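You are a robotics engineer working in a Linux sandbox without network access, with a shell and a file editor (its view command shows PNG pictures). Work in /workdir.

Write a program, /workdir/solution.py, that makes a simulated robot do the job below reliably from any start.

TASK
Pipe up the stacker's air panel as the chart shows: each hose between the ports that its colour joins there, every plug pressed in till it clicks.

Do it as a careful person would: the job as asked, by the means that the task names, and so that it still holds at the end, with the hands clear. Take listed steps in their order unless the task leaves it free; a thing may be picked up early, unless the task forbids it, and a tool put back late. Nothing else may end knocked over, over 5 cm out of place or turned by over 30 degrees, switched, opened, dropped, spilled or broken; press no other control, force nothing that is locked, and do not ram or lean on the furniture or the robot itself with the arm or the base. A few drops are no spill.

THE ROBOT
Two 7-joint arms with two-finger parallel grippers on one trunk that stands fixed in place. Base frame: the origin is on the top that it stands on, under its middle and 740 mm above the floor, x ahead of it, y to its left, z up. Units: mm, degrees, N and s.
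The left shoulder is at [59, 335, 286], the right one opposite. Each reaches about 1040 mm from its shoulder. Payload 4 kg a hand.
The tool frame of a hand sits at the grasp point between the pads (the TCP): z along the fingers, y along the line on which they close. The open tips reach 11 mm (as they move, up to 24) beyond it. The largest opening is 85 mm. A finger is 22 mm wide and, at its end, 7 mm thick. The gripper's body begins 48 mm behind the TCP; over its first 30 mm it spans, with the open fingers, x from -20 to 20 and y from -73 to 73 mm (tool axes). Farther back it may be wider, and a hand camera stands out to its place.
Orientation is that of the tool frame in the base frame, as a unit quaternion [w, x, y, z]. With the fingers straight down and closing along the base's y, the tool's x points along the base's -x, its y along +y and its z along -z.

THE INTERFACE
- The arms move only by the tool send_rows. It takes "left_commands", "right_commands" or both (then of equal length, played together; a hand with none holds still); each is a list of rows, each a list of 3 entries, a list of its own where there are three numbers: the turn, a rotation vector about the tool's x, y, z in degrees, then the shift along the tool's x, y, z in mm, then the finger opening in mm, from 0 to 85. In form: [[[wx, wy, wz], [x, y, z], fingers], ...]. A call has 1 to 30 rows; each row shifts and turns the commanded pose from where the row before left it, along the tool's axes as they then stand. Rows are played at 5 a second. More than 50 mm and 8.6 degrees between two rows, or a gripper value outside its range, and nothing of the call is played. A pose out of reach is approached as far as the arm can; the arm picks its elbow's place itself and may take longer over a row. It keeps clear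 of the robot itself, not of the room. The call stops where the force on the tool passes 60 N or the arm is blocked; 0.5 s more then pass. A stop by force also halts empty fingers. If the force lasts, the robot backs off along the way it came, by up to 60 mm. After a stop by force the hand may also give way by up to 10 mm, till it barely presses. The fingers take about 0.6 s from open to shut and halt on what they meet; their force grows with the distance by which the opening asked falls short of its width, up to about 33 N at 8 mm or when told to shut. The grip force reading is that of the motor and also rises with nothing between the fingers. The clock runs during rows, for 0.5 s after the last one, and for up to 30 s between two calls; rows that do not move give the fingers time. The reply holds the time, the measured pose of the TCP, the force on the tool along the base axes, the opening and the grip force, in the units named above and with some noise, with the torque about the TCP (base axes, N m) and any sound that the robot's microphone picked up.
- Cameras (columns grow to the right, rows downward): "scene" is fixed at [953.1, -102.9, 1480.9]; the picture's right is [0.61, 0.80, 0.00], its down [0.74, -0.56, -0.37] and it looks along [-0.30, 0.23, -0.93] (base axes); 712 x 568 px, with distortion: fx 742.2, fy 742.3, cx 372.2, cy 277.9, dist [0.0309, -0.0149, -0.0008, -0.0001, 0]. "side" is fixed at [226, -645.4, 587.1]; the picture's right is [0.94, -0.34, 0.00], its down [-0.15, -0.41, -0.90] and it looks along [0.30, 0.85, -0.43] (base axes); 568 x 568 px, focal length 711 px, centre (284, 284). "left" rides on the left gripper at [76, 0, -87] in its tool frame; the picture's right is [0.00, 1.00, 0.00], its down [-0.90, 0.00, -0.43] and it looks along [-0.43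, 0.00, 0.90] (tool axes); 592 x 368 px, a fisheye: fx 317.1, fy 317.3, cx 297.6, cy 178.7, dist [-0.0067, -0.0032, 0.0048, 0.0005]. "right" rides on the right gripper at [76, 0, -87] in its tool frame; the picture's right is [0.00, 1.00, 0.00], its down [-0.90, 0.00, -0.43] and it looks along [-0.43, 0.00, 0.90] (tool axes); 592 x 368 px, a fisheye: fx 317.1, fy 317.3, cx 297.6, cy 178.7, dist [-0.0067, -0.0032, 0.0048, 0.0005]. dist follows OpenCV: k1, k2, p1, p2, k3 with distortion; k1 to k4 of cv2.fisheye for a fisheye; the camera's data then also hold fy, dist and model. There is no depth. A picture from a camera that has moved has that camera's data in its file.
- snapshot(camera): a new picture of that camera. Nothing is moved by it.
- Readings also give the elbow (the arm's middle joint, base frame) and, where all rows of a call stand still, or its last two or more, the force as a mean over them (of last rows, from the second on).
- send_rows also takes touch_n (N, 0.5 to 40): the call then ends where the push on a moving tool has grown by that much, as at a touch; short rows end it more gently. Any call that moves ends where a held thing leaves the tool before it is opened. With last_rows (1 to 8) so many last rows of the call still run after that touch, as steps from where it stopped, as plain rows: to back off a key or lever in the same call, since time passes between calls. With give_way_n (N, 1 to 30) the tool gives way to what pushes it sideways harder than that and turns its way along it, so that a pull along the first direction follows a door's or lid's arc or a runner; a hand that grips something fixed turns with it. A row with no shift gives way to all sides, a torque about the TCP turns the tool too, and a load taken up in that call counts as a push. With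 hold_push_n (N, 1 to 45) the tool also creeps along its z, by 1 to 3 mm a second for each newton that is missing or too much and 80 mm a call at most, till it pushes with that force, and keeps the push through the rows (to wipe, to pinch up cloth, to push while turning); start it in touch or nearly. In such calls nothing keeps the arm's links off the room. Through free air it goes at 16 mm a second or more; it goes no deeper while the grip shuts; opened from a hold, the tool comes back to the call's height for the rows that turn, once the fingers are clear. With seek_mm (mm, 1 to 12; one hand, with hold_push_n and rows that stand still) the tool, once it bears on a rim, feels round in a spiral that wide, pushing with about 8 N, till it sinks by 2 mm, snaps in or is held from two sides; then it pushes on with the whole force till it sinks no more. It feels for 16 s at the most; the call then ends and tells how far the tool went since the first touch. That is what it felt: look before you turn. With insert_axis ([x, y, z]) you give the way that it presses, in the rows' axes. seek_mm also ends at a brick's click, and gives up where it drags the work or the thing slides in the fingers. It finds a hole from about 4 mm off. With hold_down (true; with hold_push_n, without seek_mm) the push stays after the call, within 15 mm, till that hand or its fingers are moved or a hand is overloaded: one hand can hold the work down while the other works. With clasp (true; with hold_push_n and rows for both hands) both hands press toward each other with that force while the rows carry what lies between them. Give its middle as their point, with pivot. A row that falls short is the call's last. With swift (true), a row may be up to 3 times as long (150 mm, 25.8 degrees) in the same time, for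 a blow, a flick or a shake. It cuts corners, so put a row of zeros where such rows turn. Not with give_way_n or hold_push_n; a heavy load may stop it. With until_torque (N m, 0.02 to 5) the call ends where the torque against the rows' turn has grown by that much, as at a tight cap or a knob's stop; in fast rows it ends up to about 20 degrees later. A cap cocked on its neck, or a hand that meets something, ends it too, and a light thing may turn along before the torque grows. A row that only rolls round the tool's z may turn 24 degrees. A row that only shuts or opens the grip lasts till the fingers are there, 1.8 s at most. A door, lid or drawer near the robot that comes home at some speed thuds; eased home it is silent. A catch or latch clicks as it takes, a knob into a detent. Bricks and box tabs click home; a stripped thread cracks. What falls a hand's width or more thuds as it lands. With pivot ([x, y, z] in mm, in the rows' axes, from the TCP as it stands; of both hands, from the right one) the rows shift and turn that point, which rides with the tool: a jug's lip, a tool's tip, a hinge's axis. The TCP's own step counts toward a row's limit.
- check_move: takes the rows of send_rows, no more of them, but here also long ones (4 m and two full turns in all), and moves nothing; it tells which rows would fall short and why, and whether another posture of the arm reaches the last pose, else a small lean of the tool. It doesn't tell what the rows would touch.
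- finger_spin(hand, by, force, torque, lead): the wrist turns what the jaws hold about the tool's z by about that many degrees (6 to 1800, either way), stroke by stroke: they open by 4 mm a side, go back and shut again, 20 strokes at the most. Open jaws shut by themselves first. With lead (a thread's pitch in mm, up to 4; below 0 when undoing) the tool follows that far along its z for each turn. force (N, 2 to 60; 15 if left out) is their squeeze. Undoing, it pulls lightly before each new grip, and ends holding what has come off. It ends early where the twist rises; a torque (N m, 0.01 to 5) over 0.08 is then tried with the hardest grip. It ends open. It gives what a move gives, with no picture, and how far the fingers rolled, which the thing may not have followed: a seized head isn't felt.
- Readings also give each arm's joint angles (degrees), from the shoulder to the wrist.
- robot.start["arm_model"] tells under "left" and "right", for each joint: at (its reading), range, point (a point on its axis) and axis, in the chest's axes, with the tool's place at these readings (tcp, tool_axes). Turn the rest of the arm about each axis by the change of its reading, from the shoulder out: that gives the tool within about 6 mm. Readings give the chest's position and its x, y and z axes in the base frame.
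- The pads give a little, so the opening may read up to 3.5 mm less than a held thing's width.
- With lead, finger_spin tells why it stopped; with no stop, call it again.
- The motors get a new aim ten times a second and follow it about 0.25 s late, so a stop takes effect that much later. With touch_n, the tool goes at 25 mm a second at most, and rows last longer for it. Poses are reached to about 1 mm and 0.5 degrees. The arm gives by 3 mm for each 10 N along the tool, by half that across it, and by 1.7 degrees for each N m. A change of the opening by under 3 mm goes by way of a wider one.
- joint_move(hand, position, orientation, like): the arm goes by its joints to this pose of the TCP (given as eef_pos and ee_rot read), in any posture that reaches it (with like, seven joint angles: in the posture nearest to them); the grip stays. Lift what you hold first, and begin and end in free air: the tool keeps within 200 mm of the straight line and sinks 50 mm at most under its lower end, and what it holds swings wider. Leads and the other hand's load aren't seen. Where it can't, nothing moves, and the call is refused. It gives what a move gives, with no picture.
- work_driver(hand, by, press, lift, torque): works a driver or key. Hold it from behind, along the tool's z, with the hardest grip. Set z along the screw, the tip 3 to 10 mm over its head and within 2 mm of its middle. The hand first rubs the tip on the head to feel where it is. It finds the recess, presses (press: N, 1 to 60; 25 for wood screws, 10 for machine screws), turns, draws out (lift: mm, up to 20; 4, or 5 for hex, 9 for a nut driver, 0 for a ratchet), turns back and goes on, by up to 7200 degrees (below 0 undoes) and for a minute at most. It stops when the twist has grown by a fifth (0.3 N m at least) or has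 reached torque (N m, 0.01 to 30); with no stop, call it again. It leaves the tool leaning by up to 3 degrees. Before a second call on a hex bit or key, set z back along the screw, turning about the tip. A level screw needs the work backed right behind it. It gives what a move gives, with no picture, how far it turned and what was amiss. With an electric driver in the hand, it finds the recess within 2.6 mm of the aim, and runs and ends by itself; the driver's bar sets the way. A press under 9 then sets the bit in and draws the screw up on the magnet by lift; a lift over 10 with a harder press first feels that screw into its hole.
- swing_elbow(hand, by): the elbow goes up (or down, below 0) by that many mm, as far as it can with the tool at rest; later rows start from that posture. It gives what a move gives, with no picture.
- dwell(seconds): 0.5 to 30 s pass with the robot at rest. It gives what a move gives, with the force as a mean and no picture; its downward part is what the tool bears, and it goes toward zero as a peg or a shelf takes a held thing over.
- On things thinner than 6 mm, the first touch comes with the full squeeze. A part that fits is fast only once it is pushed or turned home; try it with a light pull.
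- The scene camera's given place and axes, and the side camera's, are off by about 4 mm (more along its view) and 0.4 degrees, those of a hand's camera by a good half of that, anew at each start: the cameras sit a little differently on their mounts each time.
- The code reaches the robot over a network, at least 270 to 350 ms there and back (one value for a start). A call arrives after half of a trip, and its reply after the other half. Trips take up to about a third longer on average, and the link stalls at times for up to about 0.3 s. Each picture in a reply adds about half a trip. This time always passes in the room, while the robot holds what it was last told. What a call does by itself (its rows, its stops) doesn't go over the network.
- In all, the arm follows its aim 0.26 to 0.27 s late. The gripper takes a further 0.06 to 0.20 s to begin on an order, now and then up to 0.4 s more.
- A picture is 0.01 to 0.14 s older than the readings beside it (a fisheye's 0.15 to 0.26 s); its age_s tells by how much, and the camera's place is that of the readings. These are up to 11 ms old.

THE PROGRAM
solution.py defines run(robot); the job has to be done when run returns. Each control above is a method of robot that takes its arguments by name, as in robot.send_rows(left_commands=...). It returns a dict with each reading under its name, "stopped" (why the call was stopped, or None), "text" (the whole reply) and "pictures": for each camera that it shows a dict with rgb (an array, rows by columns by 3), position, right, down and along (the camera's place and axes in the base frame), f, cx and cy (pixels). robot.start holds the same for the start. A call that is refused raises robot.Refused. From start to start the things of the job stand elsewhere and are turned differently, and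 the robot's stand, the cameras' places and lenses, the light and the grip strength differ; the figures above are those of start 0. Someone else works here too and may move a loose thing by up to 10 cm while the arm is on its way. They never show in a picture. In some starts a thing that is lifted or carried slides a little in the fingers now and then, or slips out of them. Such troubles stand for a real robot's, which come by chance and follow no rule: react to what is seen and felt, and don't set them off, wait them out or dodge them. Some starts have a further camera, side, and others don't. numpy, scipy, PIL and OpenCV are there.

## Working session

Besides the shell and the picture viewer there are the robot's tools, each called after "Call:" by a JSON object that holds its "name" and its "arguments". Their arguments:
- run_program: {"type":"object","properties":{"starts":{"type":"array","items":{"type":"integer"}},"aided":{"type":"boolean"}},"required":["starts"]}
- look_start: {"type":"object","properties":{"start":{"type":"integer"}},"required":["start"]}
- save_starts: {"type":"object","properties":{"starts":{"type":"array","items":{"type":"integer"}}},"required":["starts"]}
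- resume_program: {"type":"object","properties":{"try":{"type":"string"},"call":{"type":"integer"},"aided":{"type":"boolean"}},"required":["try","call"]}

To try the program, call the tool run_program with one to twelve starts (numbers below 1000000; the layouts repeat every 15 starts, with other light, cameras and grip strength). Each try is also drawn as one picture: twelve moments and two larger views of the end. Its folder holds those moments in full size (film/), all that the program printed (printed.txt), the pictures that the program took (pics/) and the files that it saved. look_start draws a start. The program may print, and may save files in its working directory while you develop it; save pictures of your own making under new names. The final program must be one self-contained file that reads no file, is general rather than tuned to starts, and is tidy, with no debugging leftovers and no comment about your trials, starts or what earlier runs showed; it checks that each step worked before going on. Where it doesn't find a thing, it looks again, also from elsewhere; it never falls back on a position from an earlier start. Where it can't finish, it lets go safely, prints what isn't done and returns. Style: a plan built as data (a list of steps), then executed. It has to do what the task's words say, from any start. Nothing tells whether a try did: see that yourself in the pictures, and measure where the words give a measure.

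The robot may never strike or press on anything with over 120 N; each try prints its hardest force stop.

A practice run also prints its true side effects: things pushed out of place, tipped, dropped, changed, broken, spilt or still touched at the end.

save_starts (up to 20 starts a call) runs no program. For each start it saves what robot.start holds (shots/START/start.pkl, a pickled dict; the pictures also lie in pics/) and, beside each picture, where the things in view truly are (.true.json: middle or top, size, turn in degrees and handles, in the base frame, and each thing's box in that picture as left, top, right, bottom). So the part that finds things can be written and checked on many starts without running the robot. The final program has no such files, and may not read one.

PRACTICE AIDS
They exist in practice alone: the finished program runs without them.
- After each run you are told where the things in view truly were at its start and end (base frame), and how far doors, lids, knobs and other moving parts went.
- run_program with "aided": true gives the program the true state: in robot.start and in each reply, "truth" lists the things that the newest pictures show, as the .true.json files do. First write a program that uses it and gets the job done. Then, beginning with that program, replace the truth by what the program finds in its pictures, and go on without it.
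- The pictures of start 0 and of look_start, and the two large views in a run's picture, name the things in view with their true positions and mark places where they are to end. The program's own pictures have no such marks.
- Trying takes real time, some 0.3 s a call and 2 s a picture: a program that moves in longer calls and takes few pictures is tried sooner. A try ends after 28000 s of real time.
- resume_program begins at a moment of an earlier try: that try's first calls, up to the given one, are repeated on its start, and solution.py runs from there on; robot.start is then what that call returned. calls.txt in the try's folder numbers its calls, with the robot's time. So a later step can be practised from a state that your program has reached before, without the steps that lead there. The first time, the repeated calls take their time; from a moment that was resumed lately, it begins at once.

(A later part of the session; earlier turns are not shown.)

```bash
cd /workdir/dev; ls src; wc -l src/*; cat build.sh; cat ed1.py; cat log.py
```

```text
00_head.py
05_things.py
10_geom.py
20_arm.py
30_room.py
40_view.py
45_panel.py
48_outline.py
50_plugs.py
55_seek.py
57_trace.py
60_rig.py
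65_route.py
70_plan.py
75_watch.py
80_job.py
    45 src/00_head.py
    41 src/05_things.py
   145 src/10_geom.py
   137 src/20_arm.py
   292 src/30_room.py
   152 src/40_view.py
   126 src/45_panel.py
    86 src/48_outline.py
   151 src/50_plugs.py
    86 src/55_seek.py
    71 src/57_trace.py
    86 src/60_rig.py
   216 src/65_route.py
   609 src/70_plan.py
   270 src/75_watch.py
   360 src/80_job.py
  2873 total
#!/bin/bash
cd /workdir/dev
if [ "$1" = final ]; then cat src/*.py > ../solution.py; else cat src/*.py log.py $1 > ../solution.py; fi
python3 -m py_compile ../solution.py && wc -l ../solution.py; date
import re
def sub(f,a,b,n=1):
    p='/workdir/dev/src/'+f.removesuffix('.py')+'.py'; s=open(p).read(); assert s.count(a)>=1,(f,a[:60]); assert n==0 or s.count(a)==n,(f,a[:60],s.count(a)); open(p,'w').write(s.replace(a,b))
def between(f,a,b,new):
    p='/workdir/dev/src/'+f.removesuffix('.py')+'.py'; s=open(p).read(); i=s.index(a); j=s.index(b,i) if b else len(s); open(p,'w').write(s[:i]+new+s[j:])


# ---- dev logging
import pickle, time, sys, traceback
np.set_printoptions(precision=1, suppress=True, linewidth=250)
_F=open('log.txt','w'); _print=print; _T0=time.time()
def L(*a): _print(*a,file=_F,flush=True)
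def print(*a): _print(f'#{_S["n"]}',*a,flush=True); L('!!',*a)
_S={'n':0,'cpu':0,'col':None,'job':None}
_call=Rig.call; _move=Rig.move
def _c(self,control,**k):
    t=time.time(); cpu=time.process_time()-_S['cpu']
    try:
        r=_call(self,control,**k)
    except Refusal as e:
        h=k.get('hand','left'); L(f"   refused {str(e)[:20]} from {self.joints(h).round().astype(int)} to {np.round(k.get('like',[0])).astype(int)} w{self.width(h)} p{self.pose(h).p} -> {np.array(k.get('position',0))}"); raise
    finally:
        _S['n']+=1; _S['cpu']=time.process_time()
    h=k.get('hand') or ('left' if 'left_commands' in k else 'right')
    n=self.now; ex=' '.join(f'{a[:5]}={b}' for a,b in k.items() if a in('touch_n','hold_push_n','seek_mm'))
    like=' dq %.0f'%np.abs(np.array(k['like'])-self.joints(h)).max() if 'like' in k else ' rows %d'%len(k.get(h+'_commands',[]))
    L(f"   #{_S['n']} t={n['time']:.0f} cpu {cpu:.0f} real {time.time()-t:.0f} {h[0]}{like} {ex} p{self.pose(h).p} q{self.joints(h).round().astype(int)} F{self.force(h)} w{self.width(h)} {n.get('heard','')} {[v for a,v in n.items() if 'first touch' in a] or ''} {(r or '').split(': ',1)[-1][:70]}")
    for l in n['text'].split('\n'):
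        if not l.startswith(('left_','right_','chest','time','heard','stopped')) and 'joints allow' not in l and 'first touch' not in l: L('      txt',l[:150])
    return r
def _m(self,hand,*goals,**k):
    r=_move(self,hand,*goals,**k); T=self.pose(hand)
    if norm(T.p-goals[-1].p)>1.5: L(f"      miss {T.p-goals[-1].p} {norm(turn_of(T.R.T@goals[-1].R)):.1f}deg")
    return r
def _true(T,col): return [t for t in T or [] if t['name']==f'{col} hose plug']
def _l(self,camera):
    cpu=time.process_time()-_S['cpu']
    r=self.robot.snapshot(camera=camera); _S['n']+=1; _S['cpu']=time.process_time()
    picture=r['pictures'][camera]
    hand = (self.pose(camera), self.width(camera)) if camera in HANDS else ()
    v=View(picture, self.mounts[camera], *hand); v.n=_S['n']; v.truth=r.get('truth')
    who='<'.join(sys._getframe(i).f_code.co_name for i in (2,3,4) )
    P=dict(picture); P['rgb']=cv2.imencode('.png',picture['rgb'])[1]
    j=_S['job']; hold=j and j.holding and j.work or None
    state=j and dict(panel=j.room.panel and (j.room.panel.p,j.room.panel.R),chart=j.room.chart and (j.room.chart.p,j.room.chart.R),
        hoses={c:[(p.middle,p.axis,p.match,p.port) for p in h.plugs] for c,h in j.room.hoses.items()},grip=hold and (hold.grip.p,hold.grip.R),col=_S['col'])
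    with open('log.pkl','ab') as f: pickle.dump(dict(n=_S['n'],cam=camera,who=who,pic=P,now={k:x for k,x in self.now.items() if k not in('pictures','arm_model','text','truth')},truth=r.get('truth'),err=self.mounts[camera].error.copy(),state=state),f)
    tp=_true(v.truth,_S['col'])
    L(f"   #{_S['n']} look {camera} ({who}) cpu {cpu:.0f} true",[(t['centre'],t['yaw'],t['tilt']) for t in tp])
    if hold and tp:
        f=self.pose(hold.hand)*hold.grip.inverse(); t=min(tp,key=lambda t:norm(t['centre']-f.p))
        L(f"      in-hand err (n,y,a) {f.local(t['centre'])-[0,0,1.5]} tilt believed {angle_between(f.R[:,2],-UP):.0f} true {t['tilt']}")
    return v
Rig.call=_c; Rig.look=_l; Rig.move=_m
def _P(p): return f"{p.middle} ax{(p.axis*100).round().astype(int)} m{p.match:.2f} v{len(p.views)}{'f' if p.flat else ''}"
def _wrap(cls,name,before=None,after=None):
    f=getattr(cls,name)
    def g(self,*a,**k):
        if before: before(self,*a)
        r=f(self,*a,**k)
        if after: after(self,r,*a)
        return r
    setattr(cls,name,g)
def _opt(tag):
    def g(self,o,*a):
        if o is None: L(tag,None); return
        yaw=bearing(self.room.panel.R[:,0]); tilt=90-angle_between(o.grip.R[:,2],UP)
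        L(f"{tag} {o.plug.colour} {o.hand} cost {o.cost:.1f} tilt {tilt:.0f} plug {self.room.panel.local(o.plug.middle)} x-from {wrap(bearing(o.start.R[:,0])-yaw):.0f}",
          f"-> {o.port} from {wrap(bearing(o.end.R[:,0])-yaw):.0f} bend {o.bend} top {max(w.p[2] for w in o.way):.0f} {angle_between(o.way[-1].R[:,2],-UP):.0f}deg" if o.port else f"grip {o.grip.p} back {o.back} top {o.way[-1].p-o.start.p} -> {self.room.panel.local(o.end.p)} dir {wrap(bearing(o.end.R[:,2])-yaw):.0f}")
    return g
def _ref(self,r,hose,*a):
    tp=_true(self.views[-1].truth,hose.colour); out=[]
    for p in r:
        t=min(tp,key=lambda t:norm(t['centre']-p.middle),default=None)
        out.append(_P(p)+('' if t is None else f" err{p.at(1.5)-t['centre']} tilt {min(angle_between(p.axis,UP),angle_between(p.axis,-UP)):.0f}/{t['tilt']}"))
    L('   refresh',' | '.join(out))
_wrap(Job,'__init__',after=lambda s,r,*a:_S.update(job=s))
_wrap(Job,'fit',before=lambda s,c,n:(_S.update(col=c),L('== fit',c,n)))
_wrap(Scout,'refresh',after=_ref)
_wrap(Scout,'survey_ports',after=lambda s,r:L('survey',s.room.panel.p,bearing(s.room.panel.R[:,0]),s.rig.mounts[s.hand].error,[len(x[1]) for x in s.survey.sightings]))
_wrap(Scout,'find_hoses',after=lambda s,r:L('hoses',*[f"\n  {c} {[_P(p) for p in h.plugs]}" for c,h in s.room.hoses.items()]))
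_wrap(Planner,'order',after=lambda s,r,*a:L('order',r,s.pauses))
for _n in('first_plug','second_plug','staging','shifting','pressing'): _wrap(Planner,_n,after=_opt(_n))
_wrap(Pilot,'route',after=lambda s,r,h,a,b,*x:L(f'      route cost {r[0]:.1f} direct time {np.abs(a-b).max()/19:.1f} stops {len(r[1])-2}') if r[0]>np.abs(a-b).max()/19+8 else 0)
def _hang(self,p,col,held,*a):
    t=[t for t in _true(self.views[-1].truth,col) if norm(t['centre']-held)>20]
    L('   partner',p and f"{_P(p)} az {bearing(p.middle-held):.0f}",t and f"true rel {t[0]['centre']-held} az {bearing(t[0]['centre']-held):.0f}")
_wrap(Scout,'partner',after=_hang)
_wrap(Planner,'turn_to_land',after=lambda s,r,w,*a:L(f"   turn {r} {w.port} from {wrap(bearing(w.end.R[:,0])-bearing(s.room.panel.R[:,0])):.0f} bend {w.bend:.0f} finish {at_angles(w.prospects[w.port][1],bearing(w.end.R[:,0])+w.bend):.1f}"))
_wrap(Job,'push_home',before=lambda s,a,k:(s.rig.robot.start.get('truth') and s.scout.look(),L(f"   seat tool z {(a*s.work.grip).p}")))
_wrap(Job,'grip_higher',before=lambda s:L('   grip higher'))
_wrap(Scout,'check_ports',before=lambda s:L('== check'),after=lambda s,r:L('   checked',{c:len(h.seated) for c,h in s.room.hoses.items()}))
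_run=run
def run(robot):
    try: _run(robot)
    finally:
        j=_S['job']
        pickle.dump(dict(ports={p:j.room.port(p) for p in PORTS},sway={c:h.path for c,h in j.room.hoses.items()}),open('end.pkl','wb'))
        _print(f"real {time.time()-_T0:.0f} s, cpu {time.process_time():.0f} s")
```

```bash
cd /workdir/dev; cat src/00_head.py src/05_things.py src/30_room.py
```

```text
"""Pipes up the stacker's air panel as its chart shows.

The panel, the chart and the hoses are found in the pictures.  Each hose is then
fitted in two steps: one plug is picked off the bench, turned nipple down and
pressed into its port, which leaves the springy hose standing as an arch; the
plug that hangs from the arch is then taken and pressed into the other port.

Units are mm, degrees, N and s; places are in the base frame unless named otherwise.
"""
import contextlib
import functools
import itertools
from dataclasses import dataclass, field, replace

import cv2
import numpy as np
from scipy.optimize import least_squares
from scipy.spatial import ConvexHull, cKDTree
from scipy.spatial.transform import Rotation

UP = np.array([0.0, 0.0, 1.0])
HANDS = ("left", "right")
RNG = np.random.default_rng(1)


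def other_hand(hand):
    return HANDS[hand == "left"]


class Setback(Exception):
    """A step did not work; it may be tried again from what is seen now."""


class Unreachable(Setback):
    """An arm has no way to where it should go."""


class Stuck(Setback):
    """Trying again at once would not help."""


class Refusal(Setback):
    """The robot refused a call, and nothing moved."""


# ---------------------------------------------------------------- the things of the job

# The panel's frame lies on the bench under port B: x runs along the valve row from
# P to D and y from that row toward the cylinders.  A port is given by its mouth.
PORTS = {
    "AIR": (-170.0, 0.0, 62.5), "P": (-90.0, 0.0, 48.5), "A": (-45.0, 0.0, 48.5), "B": (0.0, 0.0, 48.5),
    "C": (45.0, 0.0, 48.5), "D": (90.0, 0.0, 48.5), "IN": (-155.0, 150.0, 58.5), "OUT": (-65.0, 150.0, 58.5),
    "UP": (5.0, 150.0, 58.5), "DOWN": (95.0, 150.0, 58.5)}
BENCH_EDGE, WALL_DISTANCE = -165.0, 490.0  # the edge in front of the valve row; the walls behind and right of B
PANEL_MIDDLE = np.array([-35.0, 75.0, 45.0])
PANEL_BLOCKS = np.array([  # x from, x to, y from, y to, top
    (-212, 142, -58, 208, 6), (-111, 111, -21, 21, 35), (-62, 92, 21, 75, 38), (-193, -151, -21, 73, 49),
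    (-173, -55, 132, 168, 45), (-11, 107, 132, 168, 45), (-200, 134, 143, 157, 33)], float)

# The chart's frame lies on the bench under the middle of its lower edge, x to the right.
# Its dots are given to the right and up its leaning face.
CHART_DOTS = {
    "AIR": (-159, 70), "P": (-68, 70), "A": (-17, 70), "B": (34, 70), "C": (85, 70), "D": (136, 70),
    "IN": (-140, 216), "OUT": (-39, 216), "UP": (40, 216), "DOWN": (141, 216)}
CHART_HALF_WIDTH, CHART_DEPTH, CHART_HEIGHT, CHART_SLOPE = 210.0, 195.0, 266.0, np.radians(61)
CHART_FACE = np.array([[1, 0, 0], [0, np.cos(CHART_SLOPE), np.sin(CHART_SLOPE)]])

COLOURS = ("blue", "green", "yellow", "red", "black")

# A plug is given by the middle of its coloured sleeve and its axis toward the nipple.
SLEEVE_RADIUS, SLEEVE_HALF = 8.0, 13.0
NIPPLE_LENGTH, FERRULE_LENGTH = 12.0, 9.0
ROOT_LENGTH = SLEEVE_HALF + FERRULE_LENGTH
HOSE_RADIUS, HOSE_LENGTH, HOSE_POINTS = 3.0, 380.0, 48

# A hose springs back into a hairpin.  Its shapes are given outward and upward from a plug's middle.
HAIRPIN_WIDTH = 48.0
ARCH_SPAN = 73.0  # how far beside a seated plug the hose sets its other plug down
HALF_ARCH = np.array([(0, 22), (5, 54), (15, 85), (30, 114), (50, 141), (72, 165), (84, 172), (95, 166), (98, 150), (95, 135),
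                      (88, 104), (80, 72), (76, 40), (75, -14)], float)
HANGS = np.array([  # from a plug that is held nipple down, and from one that is held level
    [(0, 22), (12, 58), (41, 81), (77, 93), (114, 101), (147, 86), (142, 50), (121, 19), (106, -16), (95, -52), (87, -89), (79, -135)],
    [(22, 0), (58, -10), (90, -31), (118, -55), (149, -75), (175, -100), (163, -130), (137, -156), (119, -188), (105, -223),
     (94, -260), (82, -305)]], float)


# ---------------------------------------------------------------- hoses, and what must not be hit

@dataclass(eq=False)
class Plug:
    """A plug by the middle of its sleeve and its axis toward the nipple."""
    colour: str
    middle: np.ndarray
    axis: np.ndarray
    match: float = 0.0      # how well it explains the pictures, about 1 at best
    port: str = None        # where it is seated
    tugged: bool = False    # whether a pull may have unlatched it there
    views: list = ()        # the hand pictures that it was measured in, the newest last
    misfit: float = 0.0     # of its edges in these
    agreed: bool = False    # whether each of them bears it out
    flat: bool = False      # whether it was measured as lying flat

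    def at(self, along):
        return self.middle + np.multiply.outer(along, self.axis)

    @property
    def root(self):
        """Where the hose leaves it."""
        return self.at(-ROOT_LENGTH)

    @property
    def lying(self):
        return abs(self.axis[2]) < 0.6

    def frames(self, rolls):
        """Poses with z toward the nipple: x is up at roll 0 if it lies, or at that compass angle if it stands."""
        R = frame(self.axis, UP if self.lying else [1, 0, 0]) @ spin(UP, -np.asarray(rolls, float))
        return Pose(np.broadcast_to(self.middle, R.shape[:-1]), R)


GUESSED = 0.5       # the match of a plug that is only expected to be somewhere
CLEAR_MATCH = 0.62  # and that of one that isn't in doubt


def apart(plugs, gap=14.0):
    """These plugs without those that are about where an earlier one is."""
    kept = []
    for plug in plugs:
        if all(norm(plug.middle - other.middle) > gap for other in kept):
            kept.append(plug)
    return kept


def evenly(points, count=HOSE_POINTS):
    """So many points at even steps along the line through these."""
    along = np.append(0, np.cumsum(norm(np.diff(points, axis=0))))
    return np.stack([np.interp(np.linspace(0, along[-1], count), along, values) for values in points.T], -1)


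def usual_curve(a, b):
    """Points along a hose from plug a to plug b, as it lies or stands if nothing is in its way."""
    t = np.linspace(0, 1, HOSE_POINTS)[:, None]
    near, far = 3 * t * (1 - t) ** 2, 3 * t * t * (1 - t)
    chord, rise = ((1 - t) ** 3 + near) * a.root + (far + t ** 3) * b.root, -near * a.axis - far * b.axis
    handle = 200.0
    for _ in range(4):
        handle = np.clip(handle + (HOSE_LENGTH - norm(np.diff(chord + handle * rise, axis=0)).sum()) / 1.4, 20, 300)
    curve = evenly(np.maximum(chord + handle * rise, [-np.inf, -np.inf, HOSE_RADIUS]))
    if a.port and not b.port:
        span = (b.middle - a.middle) * [1, 1, 0]
        arch = a.middle + evenly(HALF_ARCH) @ [unit(span), UP]
        off = b.root - arch[-1]
        arch += t ** 2 * off * [1, 1, 0] + off[2] * (ramp(t, 0.05, 0.5) * UP - 0.9 * np.sin(np.pi * t) ** 2 * unit(span))
        curve += ramp(norm(span), 170, 110) * ramp(-b.axis[2], 0.2, 0.6) * ramp(t, 1, 0.85) * (arch - curve)
    return curve


def hang(frames, bend):
    """Points along a hose that hangs free from a plug in these frames, down to the other plug's nipple."""
    tail = -frames.R[..., 2]
    tilt = (angle_between(tail, UP) / 90).clip(0, 1.25)[..., None, None]
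    toward = unit((tail + 0.16 * frames.R @ heading(-bend)) * [1, 1, 0])
    return frames.p[..., None, :] + (HANGS[0] + tilt * (HANGS[1] - HANGS[0])) @ np.stack([toward, UP + 0 * toward], -2)


@dataclass
class Hose:
    colour: str
    plugs: list = field(default_factory=list)
    ports: list = ()         # those that it is to join
    path: np.ndarray = None  # along which it was last seen to run
    under: list = ()         # the colours of the hoses that lie on it, each with the place

    @classmethod
    def laid(cls, colour, place, side):
        """As it lies by itself with a plug in this frame, turning to this side."""
        middles = place.points([(0, 0, 0), (0, (1 - 2 * side) * HAIRPIN_WIDTH, 0)])
        return cls(colour, [Plug(colour, middle, place.R[:, 2], GUESSED) for middle in middles])

    @property
    def seated(self):
        return [plug for plug in self.plugs if plug.port]

    @property
    def loose(self):
        return [plug for plug in self.plugs if not plug.port]

    @property
    def fitted(self):
        return sum(not plug.tugged for plug in self.seated) == 2

    @property
    def traced(self):
        """The path from its first plug, moved along with the plugs; None if these have moved too far from it."""
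        shares = np.linspace(1, 0, HOSE_POINTS)[:, None] ** 3
        for path in () if self.path is None or not self.loose + self.seated[1:] else (self.path, self.path[::-1]):
            moves = [plug.root - end for plug, end in zip(self.plugs, path[[0, -1]])]
            if norm(np.array(moves)).max() < 16:
                return path + sum(move * share for move, share in zip(moves, [shares, shares[::-1]]))
        return None

    def curve(self, start=None):
        """Points along it from this plug or its first; only up from its port if it has one and the other plug is unknown."""
        curve = self.traced
        if curve is None and len(self.plugs) == 2:
            curve = usual_curve(*self.plugs)
        elif curve is None:
            curve = self.seated[0].at(-np.arange(22, 180, 8)) if self.seated else np.zeros((0, 3))
        return curve[::-1] if start in self.plugs[1:] else curve

    def side(self, plug):
        """1 if the hose turns right as it leaves this lying plug, seen from the nipple and from above; else 0."""
        _, y, z = plug.frames(0).local(self.curve(plug)).T
        return int(y[:-1] @ z[1:] < y[1:] @ z[:-1])

    def burden(self, plug, gone=()):
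        """From 0 to 1, the risk that other hoses come along if it is lifted by this plug: its bend hooks those before it."""
        curve = self.curve(plug)
        shares = [norm(curve - place).argmin() / HOSE_POINTS for colour, place in self.under if len(curve) and colour not in gone]
        return max((0.15 + 0.85 * ramp(share, 0.6, 0.42) for share in shares), default=0)

    def straightened(self, plug, back):
        """Where a plug would be if the hose ran straight to it from that far behind its middle."""
        curve = self.curve(plug)
        if back < ROOT_LENGTH or len(curve) < HOSE_POINTS:
            return plug
        i = round((back - ROOT_LENGTH) / HOSE_LENGTH * HOSE_POINTS)
        axis = unit((curve[i - 2] - curve[i + 2]) * [1, 1, curve[i - 2:i + 3, 2].max() > 16])
        return Plug(self.colour, curve[i - 1:i + 2].mean(0) + back * axis, axis, plug.match)

    def beads(self, but=None, back=0):
        """Rows of (x, y, z, stiffness, berth) that outline it, leaving out one plug and the hose round a place that far behind it.

        The berth is the room to leave round a hose that is plugged in, and below zero for other beads.
        """
        curve = self.curve(but)
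        stiffness, kept, rows = np.ones(len(curve)), np.ones(len(curve), bool), []
        berth = np.full(len(curve), -1.0 if not self.seated else 0.0 if but else 20.0 if len(self.plugs) == 2 else 90.0)
        for plug in self.plugs:
            away = norm(curve - plug.middle)
            if plug is but:
                kept &= ROOT_LENGTH + np.arange(len(curve)) * HOSE_LENGTH / HOSE_POINTS > 60 + back
                continue
            firm = 8.0 if plug.port else 3.0
            along, angle = grid([-19, -10, -3, 4, 11], np.arange(0, 360, 60))
            ring = (heading(angle) * np.where(along < -SLEEVE_HALF, 2, 5)[:, None]) @ plug.frames(0).R.T
            rows.append(np.hstack([plug.at(along) + ring, np.tile([firm, -1.0], (len(ring), 1))]))
            stiffness = np.maximum(stiffness, firm * ramp(away, 75, 20))
            berth *= 0.3 + 0.7 * ramp(away, 40, 150)
            if self.seated and not but and plug.views and plug.match < CLEAR_MATCH:
                rows.append(Hose(self.colour, self.seated).beads())
        return np.concatenate(rows + [np.column_stack([curve, stiffness, berth])[kept], np.zeros((0, 5))])


class Cloud:
    """Beads as thick as a hose, and the cost of coming near them."""

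    def __init__(self, *beads):
        self.beads = np.concatenate([[[0, 0, -1e3, 0, 0]], *beads])
        self.tree = cKDTree(self.beads[:, :3])
        self.arches = np.float32(self.beads[self.beads[:, 4] >= 0][::2])

    def cost(self, points, radii, wanted):
        """For sets of spheres along the last axis: about 1 for a touch of a soft hose."""
        far = np.max(radii) + wanted + HOSE_RADIUS
        gap, index = np.full(points.shape[:-1], np.inf), np.zeros(points.shape[:-1], int)
        if len(self.beads) > 1:
            near = ((points > self.beads[1:, :3].min(0) - far) & (points < self.beads[1:, :3].max(0) + far)).all(-1)
            gap[near], index[near] = self.tree.query(points[near], distance_upper_bound=far)
        return (self.beads[index % len(self.beads), 3] * shortfall(gap - radii - HOSE_RADIUS, wanted)).max(-1)

    def hurdle(self, a, b):
        """The height of the plugged-in hoses that stand across the line between two places."""
        flat = np.array([1, 1, 0])
        return self.arches[capsule_gap(self.arches[:, :3] * flat, a * flat, b * flat, 10) < 0, 2].max(initial=0)

    def clearance(self, tools):
        """How far the hand's hull stays outside the berths of the hoses that are plugged in."""
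        normals = np.float32(HAND_HULL[:, :3] @ transposed(tools.R))
        offsets = np.float32(HAND_HULL[:, 3] - apply(normals, tools.p))
        return ((normals @ self.arches[:, :3].T + offsets[..., None]).max(-2) - self.arches[:, 4]).min(-1)


def snag_cost(clearance):
    """A hose that the hand only brushes slides off again; one that gets deep in may catch and pull its plugs out."""
    return np.maximum(0, -clearance / 16) ** 3


def shortfall(gap, wanted):
    """Zero for a gap as wide as wanted, one for a touch, and more beyond."""
    return np.maximum(0, 1 - gap / wanted) ** 2


def capsule_gap(points, a, b, radius):
    share = np.clip((points - a) @ (b - a) / ((b - a) @ (b - a)), 0, 1)
    return norm(points - a - share[..., None] * (b - a)) - radius


class Room:
    """All that is known of the surroundings, with distances to it."""

    def __init__(self):
        self.panel = None
        self.chart = None
        self.hoses = {colour: Hose(colour) for colour in COLOURS}
        self.robot = []  # capsules of the mast, the arms' feet and the resting arm
        self.area = None  # the hull round the panel and the hoses: the bench is free of other things there

    def claim(self, points):
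        """Adds these places to the work area."""
        known = [] if self.area is None else [self.area.points[self.area.vertices]]
        self.area = ConvexHull(np.concatenate(known + [np.reshape(points, (-1, 3))[:, :2]]))

    def outside(self, points):
        """How far these places are outside the work area."""
        if self.area is None:
            return np.full(points.shape[:-1], np.inf)
        return (points[..., :2] @ self.area.equations[:, :2].T + self.area.equations[:, 2]).max(-1)

    def port(self, name):
        return self.panel.points(PORTS[name])

    def seated(self, colour, port):
        """The plug as it sits in this port."""
        return Plug(colour, self.port(port) + SLEEVE_HALF * UP, -UP, 1.0, port)

    def cloud(self, but=None):
        """All hoses but the one of this colour."""
        return Cloud(*(hose.beads() for hose in self.hoses.values() if hose.colour != but))

    def edge_gap(self, points):
        """How far these places are inside the bench's front edge."""
        return self.panel.local(points)[..., 1] - BENCH_EDGE

    def may_hold_plug(self, points):
        """Whether these places are on or over the bench, within reach and not inside anything."""
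        inside = (self.edge_gap(points) > -40) & (self.panel.local(points)[..., :2].max(-1) < WALL_DISTANCE)
        free = (self.bench_gap(points + 8 * UP) > 4) & (self.chart is None or self.chart_gap(points) > 0)
        return inside & free & (norm(points) < 1200)

    def bench_gap(self, points):
        """Distances to the bench top and the panel."""
        gap = points[..., 2].copy()
        if self.panel is not None:
            near = (gap < 130) & (norm(points[..., :2] - self.panel.points(PANEL_MIDDLE)[:2]) < 300)
            x, y, z = self.panel.local(points[near]).astype(np.float32).T[..., None]
            b, ports = np.float32(PANEL_BLOCKS.T), np.float32(list(PORTS.values())).T
            flat = np.hypot(np.maximum(0, np.maximum(b[0] - x, x - b[1])), np.maximum(0, np.maximum(b[2] - y, y - b[3])))
            flat = np.hstack([flat, np.maximum(0, np.hypot(x - ports[0], y - ports[1]) - 9)])
            over = z - np.append(b[4], ports[2])
            gap[near] = np.minimum(gap[near], np.where(flat > 0, np.hypot(flat, np.maximum(over, 0)), over).min(-1))
        return gap

    def ground(self, points):
        """The height of whatever is under a plug that stands at these places."""
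        x, y, _ = np.moveaxis(self.panel.local(points), -1, 0)[..., None]
        b = PANEL_BLOCKS.T
        return (b[4] * ((x > b[0] - 4) & (x < b[1] + 4) & (y > b[2] - 4) & (y < b[3] + 4))).max(-1)

    def chart_gap(self, points):
        """Distances to the chart's easel; until it is found, to all places where it could stand."""
        if self.chart is not None:
            foot, half = self.chart, CHART_HALF_WIDTH
        else:
            foot, half = Pose(self.panel.points([0, 225, 0]), self.panel.R), 340
        x, y, z = np.moveaxis(foot.local(points), -1, 0)
        faces = np.stack([np.maximum(z * np.cos(CHART_SLOPE) - y * np.sin(CHART_SLOPE), z - CHART_HEIGHT),
                          np.abs(x) - half, y - CHART_DEPTH], -1)
        return norm(np.maximum(faces, 0)) + np.minimum(faces.max(-1), 0)

    def far_gap(self, points):
        """Distances to the things that are to be given a wide berth."""
        gaps = [capsule_gap(points, *capsule) for capsule in self.robot]
        if self.panel is not None:
            gaps += [self.chart_gap(points), WALL_DISTANCE - self.panel.local(points)[..., :2].max(-1)]
        return np.min(gaps, 0)
```

```bash
cd /workdir/dev; cat src/60_rig.py src/65_route.py
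```

```text
# ---------------------------------------------------------------- driving the robot

class Rig:
    """The robot's controls and its latest readings."""

    def __init__(self, robot):
        self.robot, self.now = robot, robot.start
        chest = Pose(np.array(self.now["chest position"]), np.array(self.now["chest axes"]).T)
        self.arms = {hand: Arm(self.now["arm_model"][hand], chest) for hand in HANDS}
        self.mounts = {hand: Mount([2.5, 2.5, 4.0, 0.3, 0.3, 0.3]) for hand in HANDS}
        self.mounts["scene"] = Mount([6.0] * 3 + [0.5] * 3)
        self.opening = {hand: 85.0 for hand in HANDS}
        self.home = {hand: self.pose(hand) for hand in HANDS}
        self.snaps = self.pops = 0  # how often a plug was heard to latch, and to be pulled out

    def call(self, control, **arguments):
        try:
            self.now = getattr(self.robot, control)(**arguments)
        except self.robot.Refused as refusal:
            raise Refusal(f"{control} was refused: {refusal}") from refusal
        heard = str(self.now.get("heard", ""))
        self.snaps += "snap" in heard or "click" in heard
        self.pops += heard.count("pop")
        return self.now["stopped"]

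    def pose(self, hand):
        w, x, y, z = self.now[hand + "_ee_rot"]
        return Pose(np.array(self.now[hand + "_eef_pos"]), Rotation.from_quat([x, y, z, w]).as_matrix())

    def joints(self, hand):
        return np.array(self.now[hand + "_joint angles"])

    def width(self, hand):
        return self.now[hand + "_grip_width"]

    def force(self, hand):
        return np.array(self.now.get(hand + "_mean force", self.now[hand + "_contact_force"]))

    def look(self, camera):
        picture = self.robot.snapshot(camera=camera)["pictures"][camera]
        hand = (self.pose(camera), self.width(camera)) if camera in HANDS else ()
        return View(picture, self.mounts[camera], *hand)

    def move(self, hand, *goals, mm=25.0, degrees=6.0, opening=None, **options):
        """Takes the tool straight from goal to goal; returns why it was stopped, or None."""
        if opening is not None:
            self.opening[hand] = float(opening)
        way = steps_through([self.pose(hand), *goals], mm, degrees)
        steps = way[:-1].inverse() * way[1:]
        rows = [[w.tolist(), s.tolist(), self.opening[hand]] for w, s in zip(turn_of(steps.R), steps.p)]
        for first in range(0, len(rows), 30):
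            stopped = self.call("send_rows", **{hand + "_commands": rows[first:first + 30]}, **options)
            if stopped:
                return stopped
        return "it fell short" if norm(self.pose(hand).p - goals[-1].p) > 12 else None

    def stay(self, hand, rows=1, opening=None, shift=(0, 0, 0), **options):
        """Rows that leave the tool where it is but for a small shift, to work the fingers or to press."""
        if opening is not None:
            self.opening[hand] = float(opening)
        shifts = [(self.pose(hand).R.T @ shift).tolist()] + [[0, 0, 0]] * (rows - 1)
        return self.call("send_rows", **{hand + "_commands": [[[0, 0, 0], s, self.opening[hand]] for s in shifts]}, **options)

    def press(self, hand, push, seek=None):
        """Presses straight down, feeling round for a hole this far or else yielding to what pushes sideways."""
        options = {"seek_mm": seek} if seek else {"shift": 0.25 * self.force(hand).clip(-10, 10) * [1, 1, 0]}
        self.stay(hand, 4, hold_push_n=push, insert_axis=(self.pose(hand).R.T @ -UP).tolist(), **options)

    def swing(self, hand, q, goal=None, halvings=2):
        """Takes the arm by its joints to this posture, in parts or by rows if need be; tells whether it has it."""
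        arm, start = self.arms[hand], self.joints(hand)
        goal = goal or arm.chain(q)[2]
        x, y, z, w = Rotation.from_matrix(goal.R).as_quat()
        try:
            stopped = self.call("joint_move", hand=hand, position=goal.p.tolist(), orientation=[w, x, y, z], like=q.tolist())
        except Refusal:
            span = np.abs(q - start).max()
            if halvings and span > 25:
                return self.swing(hand, arm.between(start, q), None, halvings - 1) and self.swing(hand, q, goal, halvings - 1)
            tools = arm.chain(line(start, q, int(span / 8) + 2))[2]
            stopped = self.move(hand, *(tools[i] for i in range(1, len(tools.p) - 1)), goal)
        if stopped:
            raise Setback(f"the {hand} arm was stopped on its way: {stopped}")
        return np.abs(self.joints(hand) - q).max() < 20


# ---------------------------------------------------------------- getting about

BLOCKED = 1000.0  # costs are in seconds' worth; this one means that it can't be done
CLEAR = 15.0  # the clearance from the hoses beyond which the hand may move without feeling its way
LEAST_SPARE = 14.0  # of an arm's reach
CLUTTER_HEIGHT = 80.0  # left free for whatever lies about outside the work area


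class Pilot:
    """Moves one arm at a time through the room without hitting anything."""

    def __init__(self, rig, room):
        self.rig, self.room = rig, room

    def take_stock(self, hand=None, carried=None):
        """Makes obstacles of the robot, of the other arm if a hand is named, and of all hoses not carried."""
        capsules = [(0 * UP, 900 * UP, 28), (np.array([-60.0, 0, 60]), 60 * UP, 70)]
        for arm in self.rig.arms.values():
            capsules += [(arm.shoulder * [1, 1, 0], arm.shoulder - 60 * UP, 48),
                         (arm.shoulder - 40 * UP, arm.shoulder, 72)]
        if hand is not None:
            places, _, tool = self.rig.arms[other_hand(hand)].chain(self.rig.joints(other_hand(hand)))
            capsules += [(places[1], places[3], 100), (places[3], places[5], 100), (places[5], tool.p, 130)]
        self.room.robot, self.cloud = capsules, self.room.cloud(carried)

    def link_gaps(self, hand, q):
        """How near the arm's links come to hard things, the links' centres and the tool's pose."""
        arm = self.rig.arms[hand]
        links, root, tool = arm.links(q)
        hard = (np.minimum(self.room.far_gap(links), links[..., 2] - 70) - arm.LINK_RADII).min(-1)
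        own = np.min([norm(tool.backed(back).p[..., None, :] - links[..., :2, :]).min(-1) for back in (0, 100, 200)], 0)
        if self.room.chart is not None:
            hard = np.minimum(hard, 8 + 3 * (self.room.chart_gap(root).min(-1) - arm.ROOT_RADIUS))
        return np.minimum(hard, own - 150), links, tool

    def posture_cost(self, hand, q, hoses=True):
        """The cost of working in these postures."""
        arm = self.rig.arms[hand]
        hard, links, _ = self.link_gaps(hand, q)
        margin = arm.margin(q)
        cost = 5 * shortfall(margin, 28) + 6 * shortfall(hard, 50) + BLOCKED * ((hard < 8) | (margin < 3))
        return cost + (2 * self.cloud.cost(links, arm.LINK_RADII, 25) if hoses else 0)

    def trace(self, hand, q, poses):
        """Follows the straight way through the poses from each posture: where it ends, and its worst cost."""
        way, cost = steps_through(poses, 35, 12), np.zeros(len(q))
        for goal in (way[i] for i in range(len(way.p))):
            q, reached = self.rig.arms[hand].follow(q, goal)
            cost = np.maximum(cost, self.posture_cost(hand, q) + BLOCKED * ~reached)
        return q, cost

    def _hazard(self, hand, q, load=None):
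        """For postures on the way: the gap to hard things and a cost for coming near hoses."""
        hard, links, tool = self.link_gaps(hand, q)
        spheres = hand_spheres(max(self.rig.width(hand), 16))
        points = tool.points(spheres[:, :3])
        clutter = CLUTTER_HEIGHT * ramp(self.room.outside(tool.p), 20, 120)[..., None]
        gaps = np.min([self.room.bench_gap(points), self.room.far_gap(points), points[..., 2] - clutter], 0) - spheres[:, 3]
        soft = np.maximum(self.cloud.cost(points, spheres[:, 3], 35), self.cloud.cost(links, Arm.LINK_RADII, 35))
        soft += snag_cost(self.cloud.clearance(tool) - CLEAR - 6)
        return np.minimum(hard, gaps.min(-1)), soft + (0 if load is None else load(tool))

    def _rate(self, hand, routes, load):
        """The cost of routes that go by the joints from posture to posture."""
        legs = np.diff(routes, axis=1)
        seconds = np.abs(legs).max(-1) / 19
        share = np.linspace(0, 1, int(np.clip(3 * seconds.max(), 8, 24)))[:, None]
        hard, soft = self._hazard(hand, routes[:, :-1, None] + share * legs[:, :, None], load)
        least = np.minimum(18, np.minimum(hard[:, 0, 0], hard[:, -1, -1]) - 3)
        cost = (1.3 + seconds * (1 + (8 * soft + 6 * shortfall(hard, 50)).mean(-1))).sum(-1) + 10 * soft.max((1, 2))
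        return cost + BLOCKED * (hard.min((1, 2)) < least)

    def _detours(self, hand, start, end):
        """Sets of routes that go up and over, and then ever wider at random."""
        arm = self.rig.arms[hand]
        share, lift = grid([0, 0.25, 0.5, 0.75, 1], [50, 110, 180, 260])
        via = start + share[:, None] * (end - start)
        tools = arm.chain(via)[2]
        inward = unit((arm.shoulder - tools.p) * [1, 1, 0]) * ramp(norm(tools.p - arm.shoulder), 600, 900)[:, None]
        for part in (0.35, 0.7, 1.0):
            via = arm.follow(via, tools.shifted(part * lift[:, None] * (UP + 0.6 * inward)))[0]
        yield via[:, None]
        first, second = grid(np.arange(8), np.arange(12, 20))
        yield np.stack([via[first], via[second]], 1)
        for stops, spread in ((1, 15), (2, 15), (2, 30), (3, 35)):
            shares = np.sort(RNG.beta(*[(2, 0.6, 0.8)[stops - 1]] * 2, (40, stops)), axis=1)[..., None]
            scatter = spread * RNG.standard_normal((40, stops, 7)) * [0.5, 0.3, 0.5, 0.6, 1, 1, 1]
            via = start + shares * (end - start) + scatter
            via[..., 1] -= np.sign(via[..., 1]) * RNG.uniform(5, 35, (40, 1))
            yield via

    def route(self, hand, start, end, load=None):
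        """The cheapest way found between two postures: its cost and the postures to pass."""
        arm = self.rig.arms[hand]
        best = np.array([start, end])
        best_cost = self._rate(hand, best[None], load)[0]
        for effort, via in enumerate(self._detours(hand, start, end)):
            if best_cost < np.abs(end - start).max() / 19 + 5 + 3 * effort:
                break
            via = np.clip(via, np.maximum(arm.low + 6, [-999, -999, -999, 22, -999, -999, -999]), arm.high - 6)
            via[..., 5] = np.copysign(np.maximum(np.abs(via[..., 5]), 12), via[..., 5])
            routes = np.concatenate([np.tile(start, (len(via), 1, 1)), via, np.tile(end, (len(via), 1, 1))], 1)
            costs = self._rate(hand, routes, load)
            if costs.min() < best_cost:
                best, best_cost = routes[costs.argmin()], costs.min()
        return best_cost, best

    def _legs(self, hand, start, end):
        """Splits a move by the joints into parts in which the tool strays little."""
        places = self.rig.arms[hand].chain(line(start, end, 15))[2].p
        strays = capsule_gap(places, places[0], places[-1] + 1e-3, 0).max()
        sinks = min(places[0, 2], places[-1, 2]) - places[:, 2].min()
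        if strays < 150 and sinks < 35:
            return [end]
        middle = Arm.between(start, end)
        return self._legs(hand, start, middle) + self._legs(hand, middle, end)

    def travel_time(self, hand, q):
        return np.abs(q - self.rig.joints(hand)).max(-1) / 19

    def _choose(self, hand, postures, costs, load):
        """The index of the posture for which its own cost and that of the way there are least, and that way."""
        start = self.rig.joints(hand)
        floor = costs + self.travel_time(hand, postures)
        index = np.argsort(floor)[:min(24, np.sum(costs < BLOCKED))]
        if not len(index):
            raise Unreachable(f"the {hand} arm can't get there")
        direct = self._rate(hand, np.stack([np.tile(start, (len(index), 1)), postures[index]], 1), load)
        best = (BLOCKED, None, None)
        for i in index[np.argsort(floor[index] + np.minimum(direct / 4, 12))][:5]:
            if best[0] > floor[i] + 8:
                cost, way = self.route(hand, start, postures[i], load)
                best = min(best, (cost + costs[i], i, way), key=lambda found: found[0])
        if best[0] >= BLOCKED:
            raise Unreachable(f"no free way for the {hand} arm")
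        return best[1:]

    def travel(self, hand, postures, costs, goals=None, load=None):
        """Goes to the best of these postures, anew from where the arm is whenever it strays from the way."""
        if load is None and self.cloud.clearance(self.rig.pose(hand)) < 0:
            self.back_off(hand)
        for _ in range(4):
            i, way = self._choose(hand, postures, costs, load)
            *stops, end = (q for a, b in itertools.pairwise(way) for q in self._legs(hand, a, b))
            if all(self._leg(hand, q) for q in stops) and self._leg(hand, end, goals and goals[i]):
                return
        raise Setback(f"the {hand} arm doesn't keep to its way")

    def _leg(self, hand, q, goal=None):
        """One move by the joints; if something stops it, the arm goes back rather than pull at it."""
        start = self.rig.joints(hand)
        try:
            return self.rig.swing(hand, q, goal)
        except Setback:
            with contextlib.suppress(Setback):
                self.rig.swing(hand, start)
            if self.rig.opening[hand] > 0:
                self.back_off(hand)
            raise

    def exits(self, hand, tool, cloud):
        """Straight ways from between the hoses out into the open: where each ends, and its cost."""
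        back, ahead = -tool.R[:, 2], tool.R[:, 0]
        for cost, way in ((0, back), (0.7, back + 0.6 * ahead), (1.5, back + 1.5 * UP), (3, UP), (5, UP - 0.3 * back)):
            poses = tool.shifted(np.arange(10, 251, 20)[:, None] * unit(way))
            clearance = cloud.clearance(poses)
            in_reach = self.rig.arms[hand].spare(poses) > LEAST_SPARE + 3
            last = 3 + np.where(in_reach, np.minimum(clearance, CLEAR), -np.inf)[3:].argmax()
            cost += snag_cost(clearance[1:last + 1].min()) + 4 * shortfall(clearance[last], CLEAR) + last / 6
            yield poses[last], cost + BLOCKED * (unit(way)[2] < 0.2)

    def back_off(self, hand):
        """Feels the open hand's way out into the open, trying another way where it meets something."""
        tool, q = self.rig.pose(hand), self.rig.joints(hand)
        self.take_stock(hand)
        rated = []
        for goal, cost in self.exits(hand, tool, self.cloud):
            end, strain = self.trace(hand, q[None], [tool, goal])
            rated.append((cost + strain[0] + 20 * shortfall(self._hazard(hand, end)[0][0], 20), goal))
        for _, goal in sorted(rated, key=lambda found: found[0])[:4]:
            self.rig.move(hand, goal, mm=10, touch_n=7)
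            if norm(self.rig.pose(hand).p - goal.p) < 15:
                return
            self.rig.move(hand, tool.toward(self.rig.pose(hand), 0.25), mm=10, touch_n=10)

    def stand_at(self, hand, tools, costs=0.0):
        """Takes the empty hand to the handiest of these poses that is well clear of everything."""
        self.take_stock(hand)
        costs = costs + BLOCKED * (self.cloud.clearance(tools) < CLEAR)
        index, q = self.rig.arms[hand].postures(tools, 10)
        if not len(q):
            raise Unreachable(f"the {hand} arm can't get there")
        costs = costs[index] + 3 * shortfall(self.rig.arms[hand].margin(q), 30)
        keep = np.argsort(costs + self.travel_time(hand, q))[:400]
        hard, soft = self._hazard(hand, q[keep])
        self.travel(hand, q[keep], costs[keep] + 40 * soft + 6 * shortfall(hard, 60) + BLOCKED * (hard < 22))

    def aim(self, hand, target, distances, elevations, azimuths=range(0, 360, 30), rate=None):
        """Points the hand's camera at the target, from the handiest of these sides."""
        distance, elevation, azimuth, roll = grid(distances, elevations, azimuths, np.arange(0, 360, 45))
        out = heading(azimuth) * np.cos(np.radians(elevation))[:, None] + UP * np.sin(np.radians(elevation))[:, None]
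        eyes = Pose(target + distance[:, None] * out, frame(-out, heading(azimuth + 90)) @ spin(UP, roll))
        tools = eyes * Pose(HAND_EYE, frame(HAND_GAZE, [0, 1, 0])).inverse()
        tools = tools[(tools.R[:, 2, 2] < -0.25) & (tools.p[:, 2] > 60)]
        self.stand_at(hand, tools, 0.0 if rate is None else rate(tools))

    def park(self, hand):
        """Takes the hand up and out on its own side, away from the panel and the other arm."""
        shoulder = self.rig.arms[hand].shoulder
        outward, height, twist = grid(np.arange(10, 71, 15), [400, 480, 560], np.arange(0, 360, 60))
        tools = Pose(shoulder * [1, 1, 0] + 430 * heading(np.sign(shoulder[1]) * outward) + height[:, None] * UP,
                     frame(-UP, heading(twist)))
        beside_panel = shoulder[1] * self.room.panel.p[1] > 0
        self.stand_at(hand, tools, np.abs(outward - (55 if beside_panel else 25)) / 6 + np.abs(height - 480) / 100)
```

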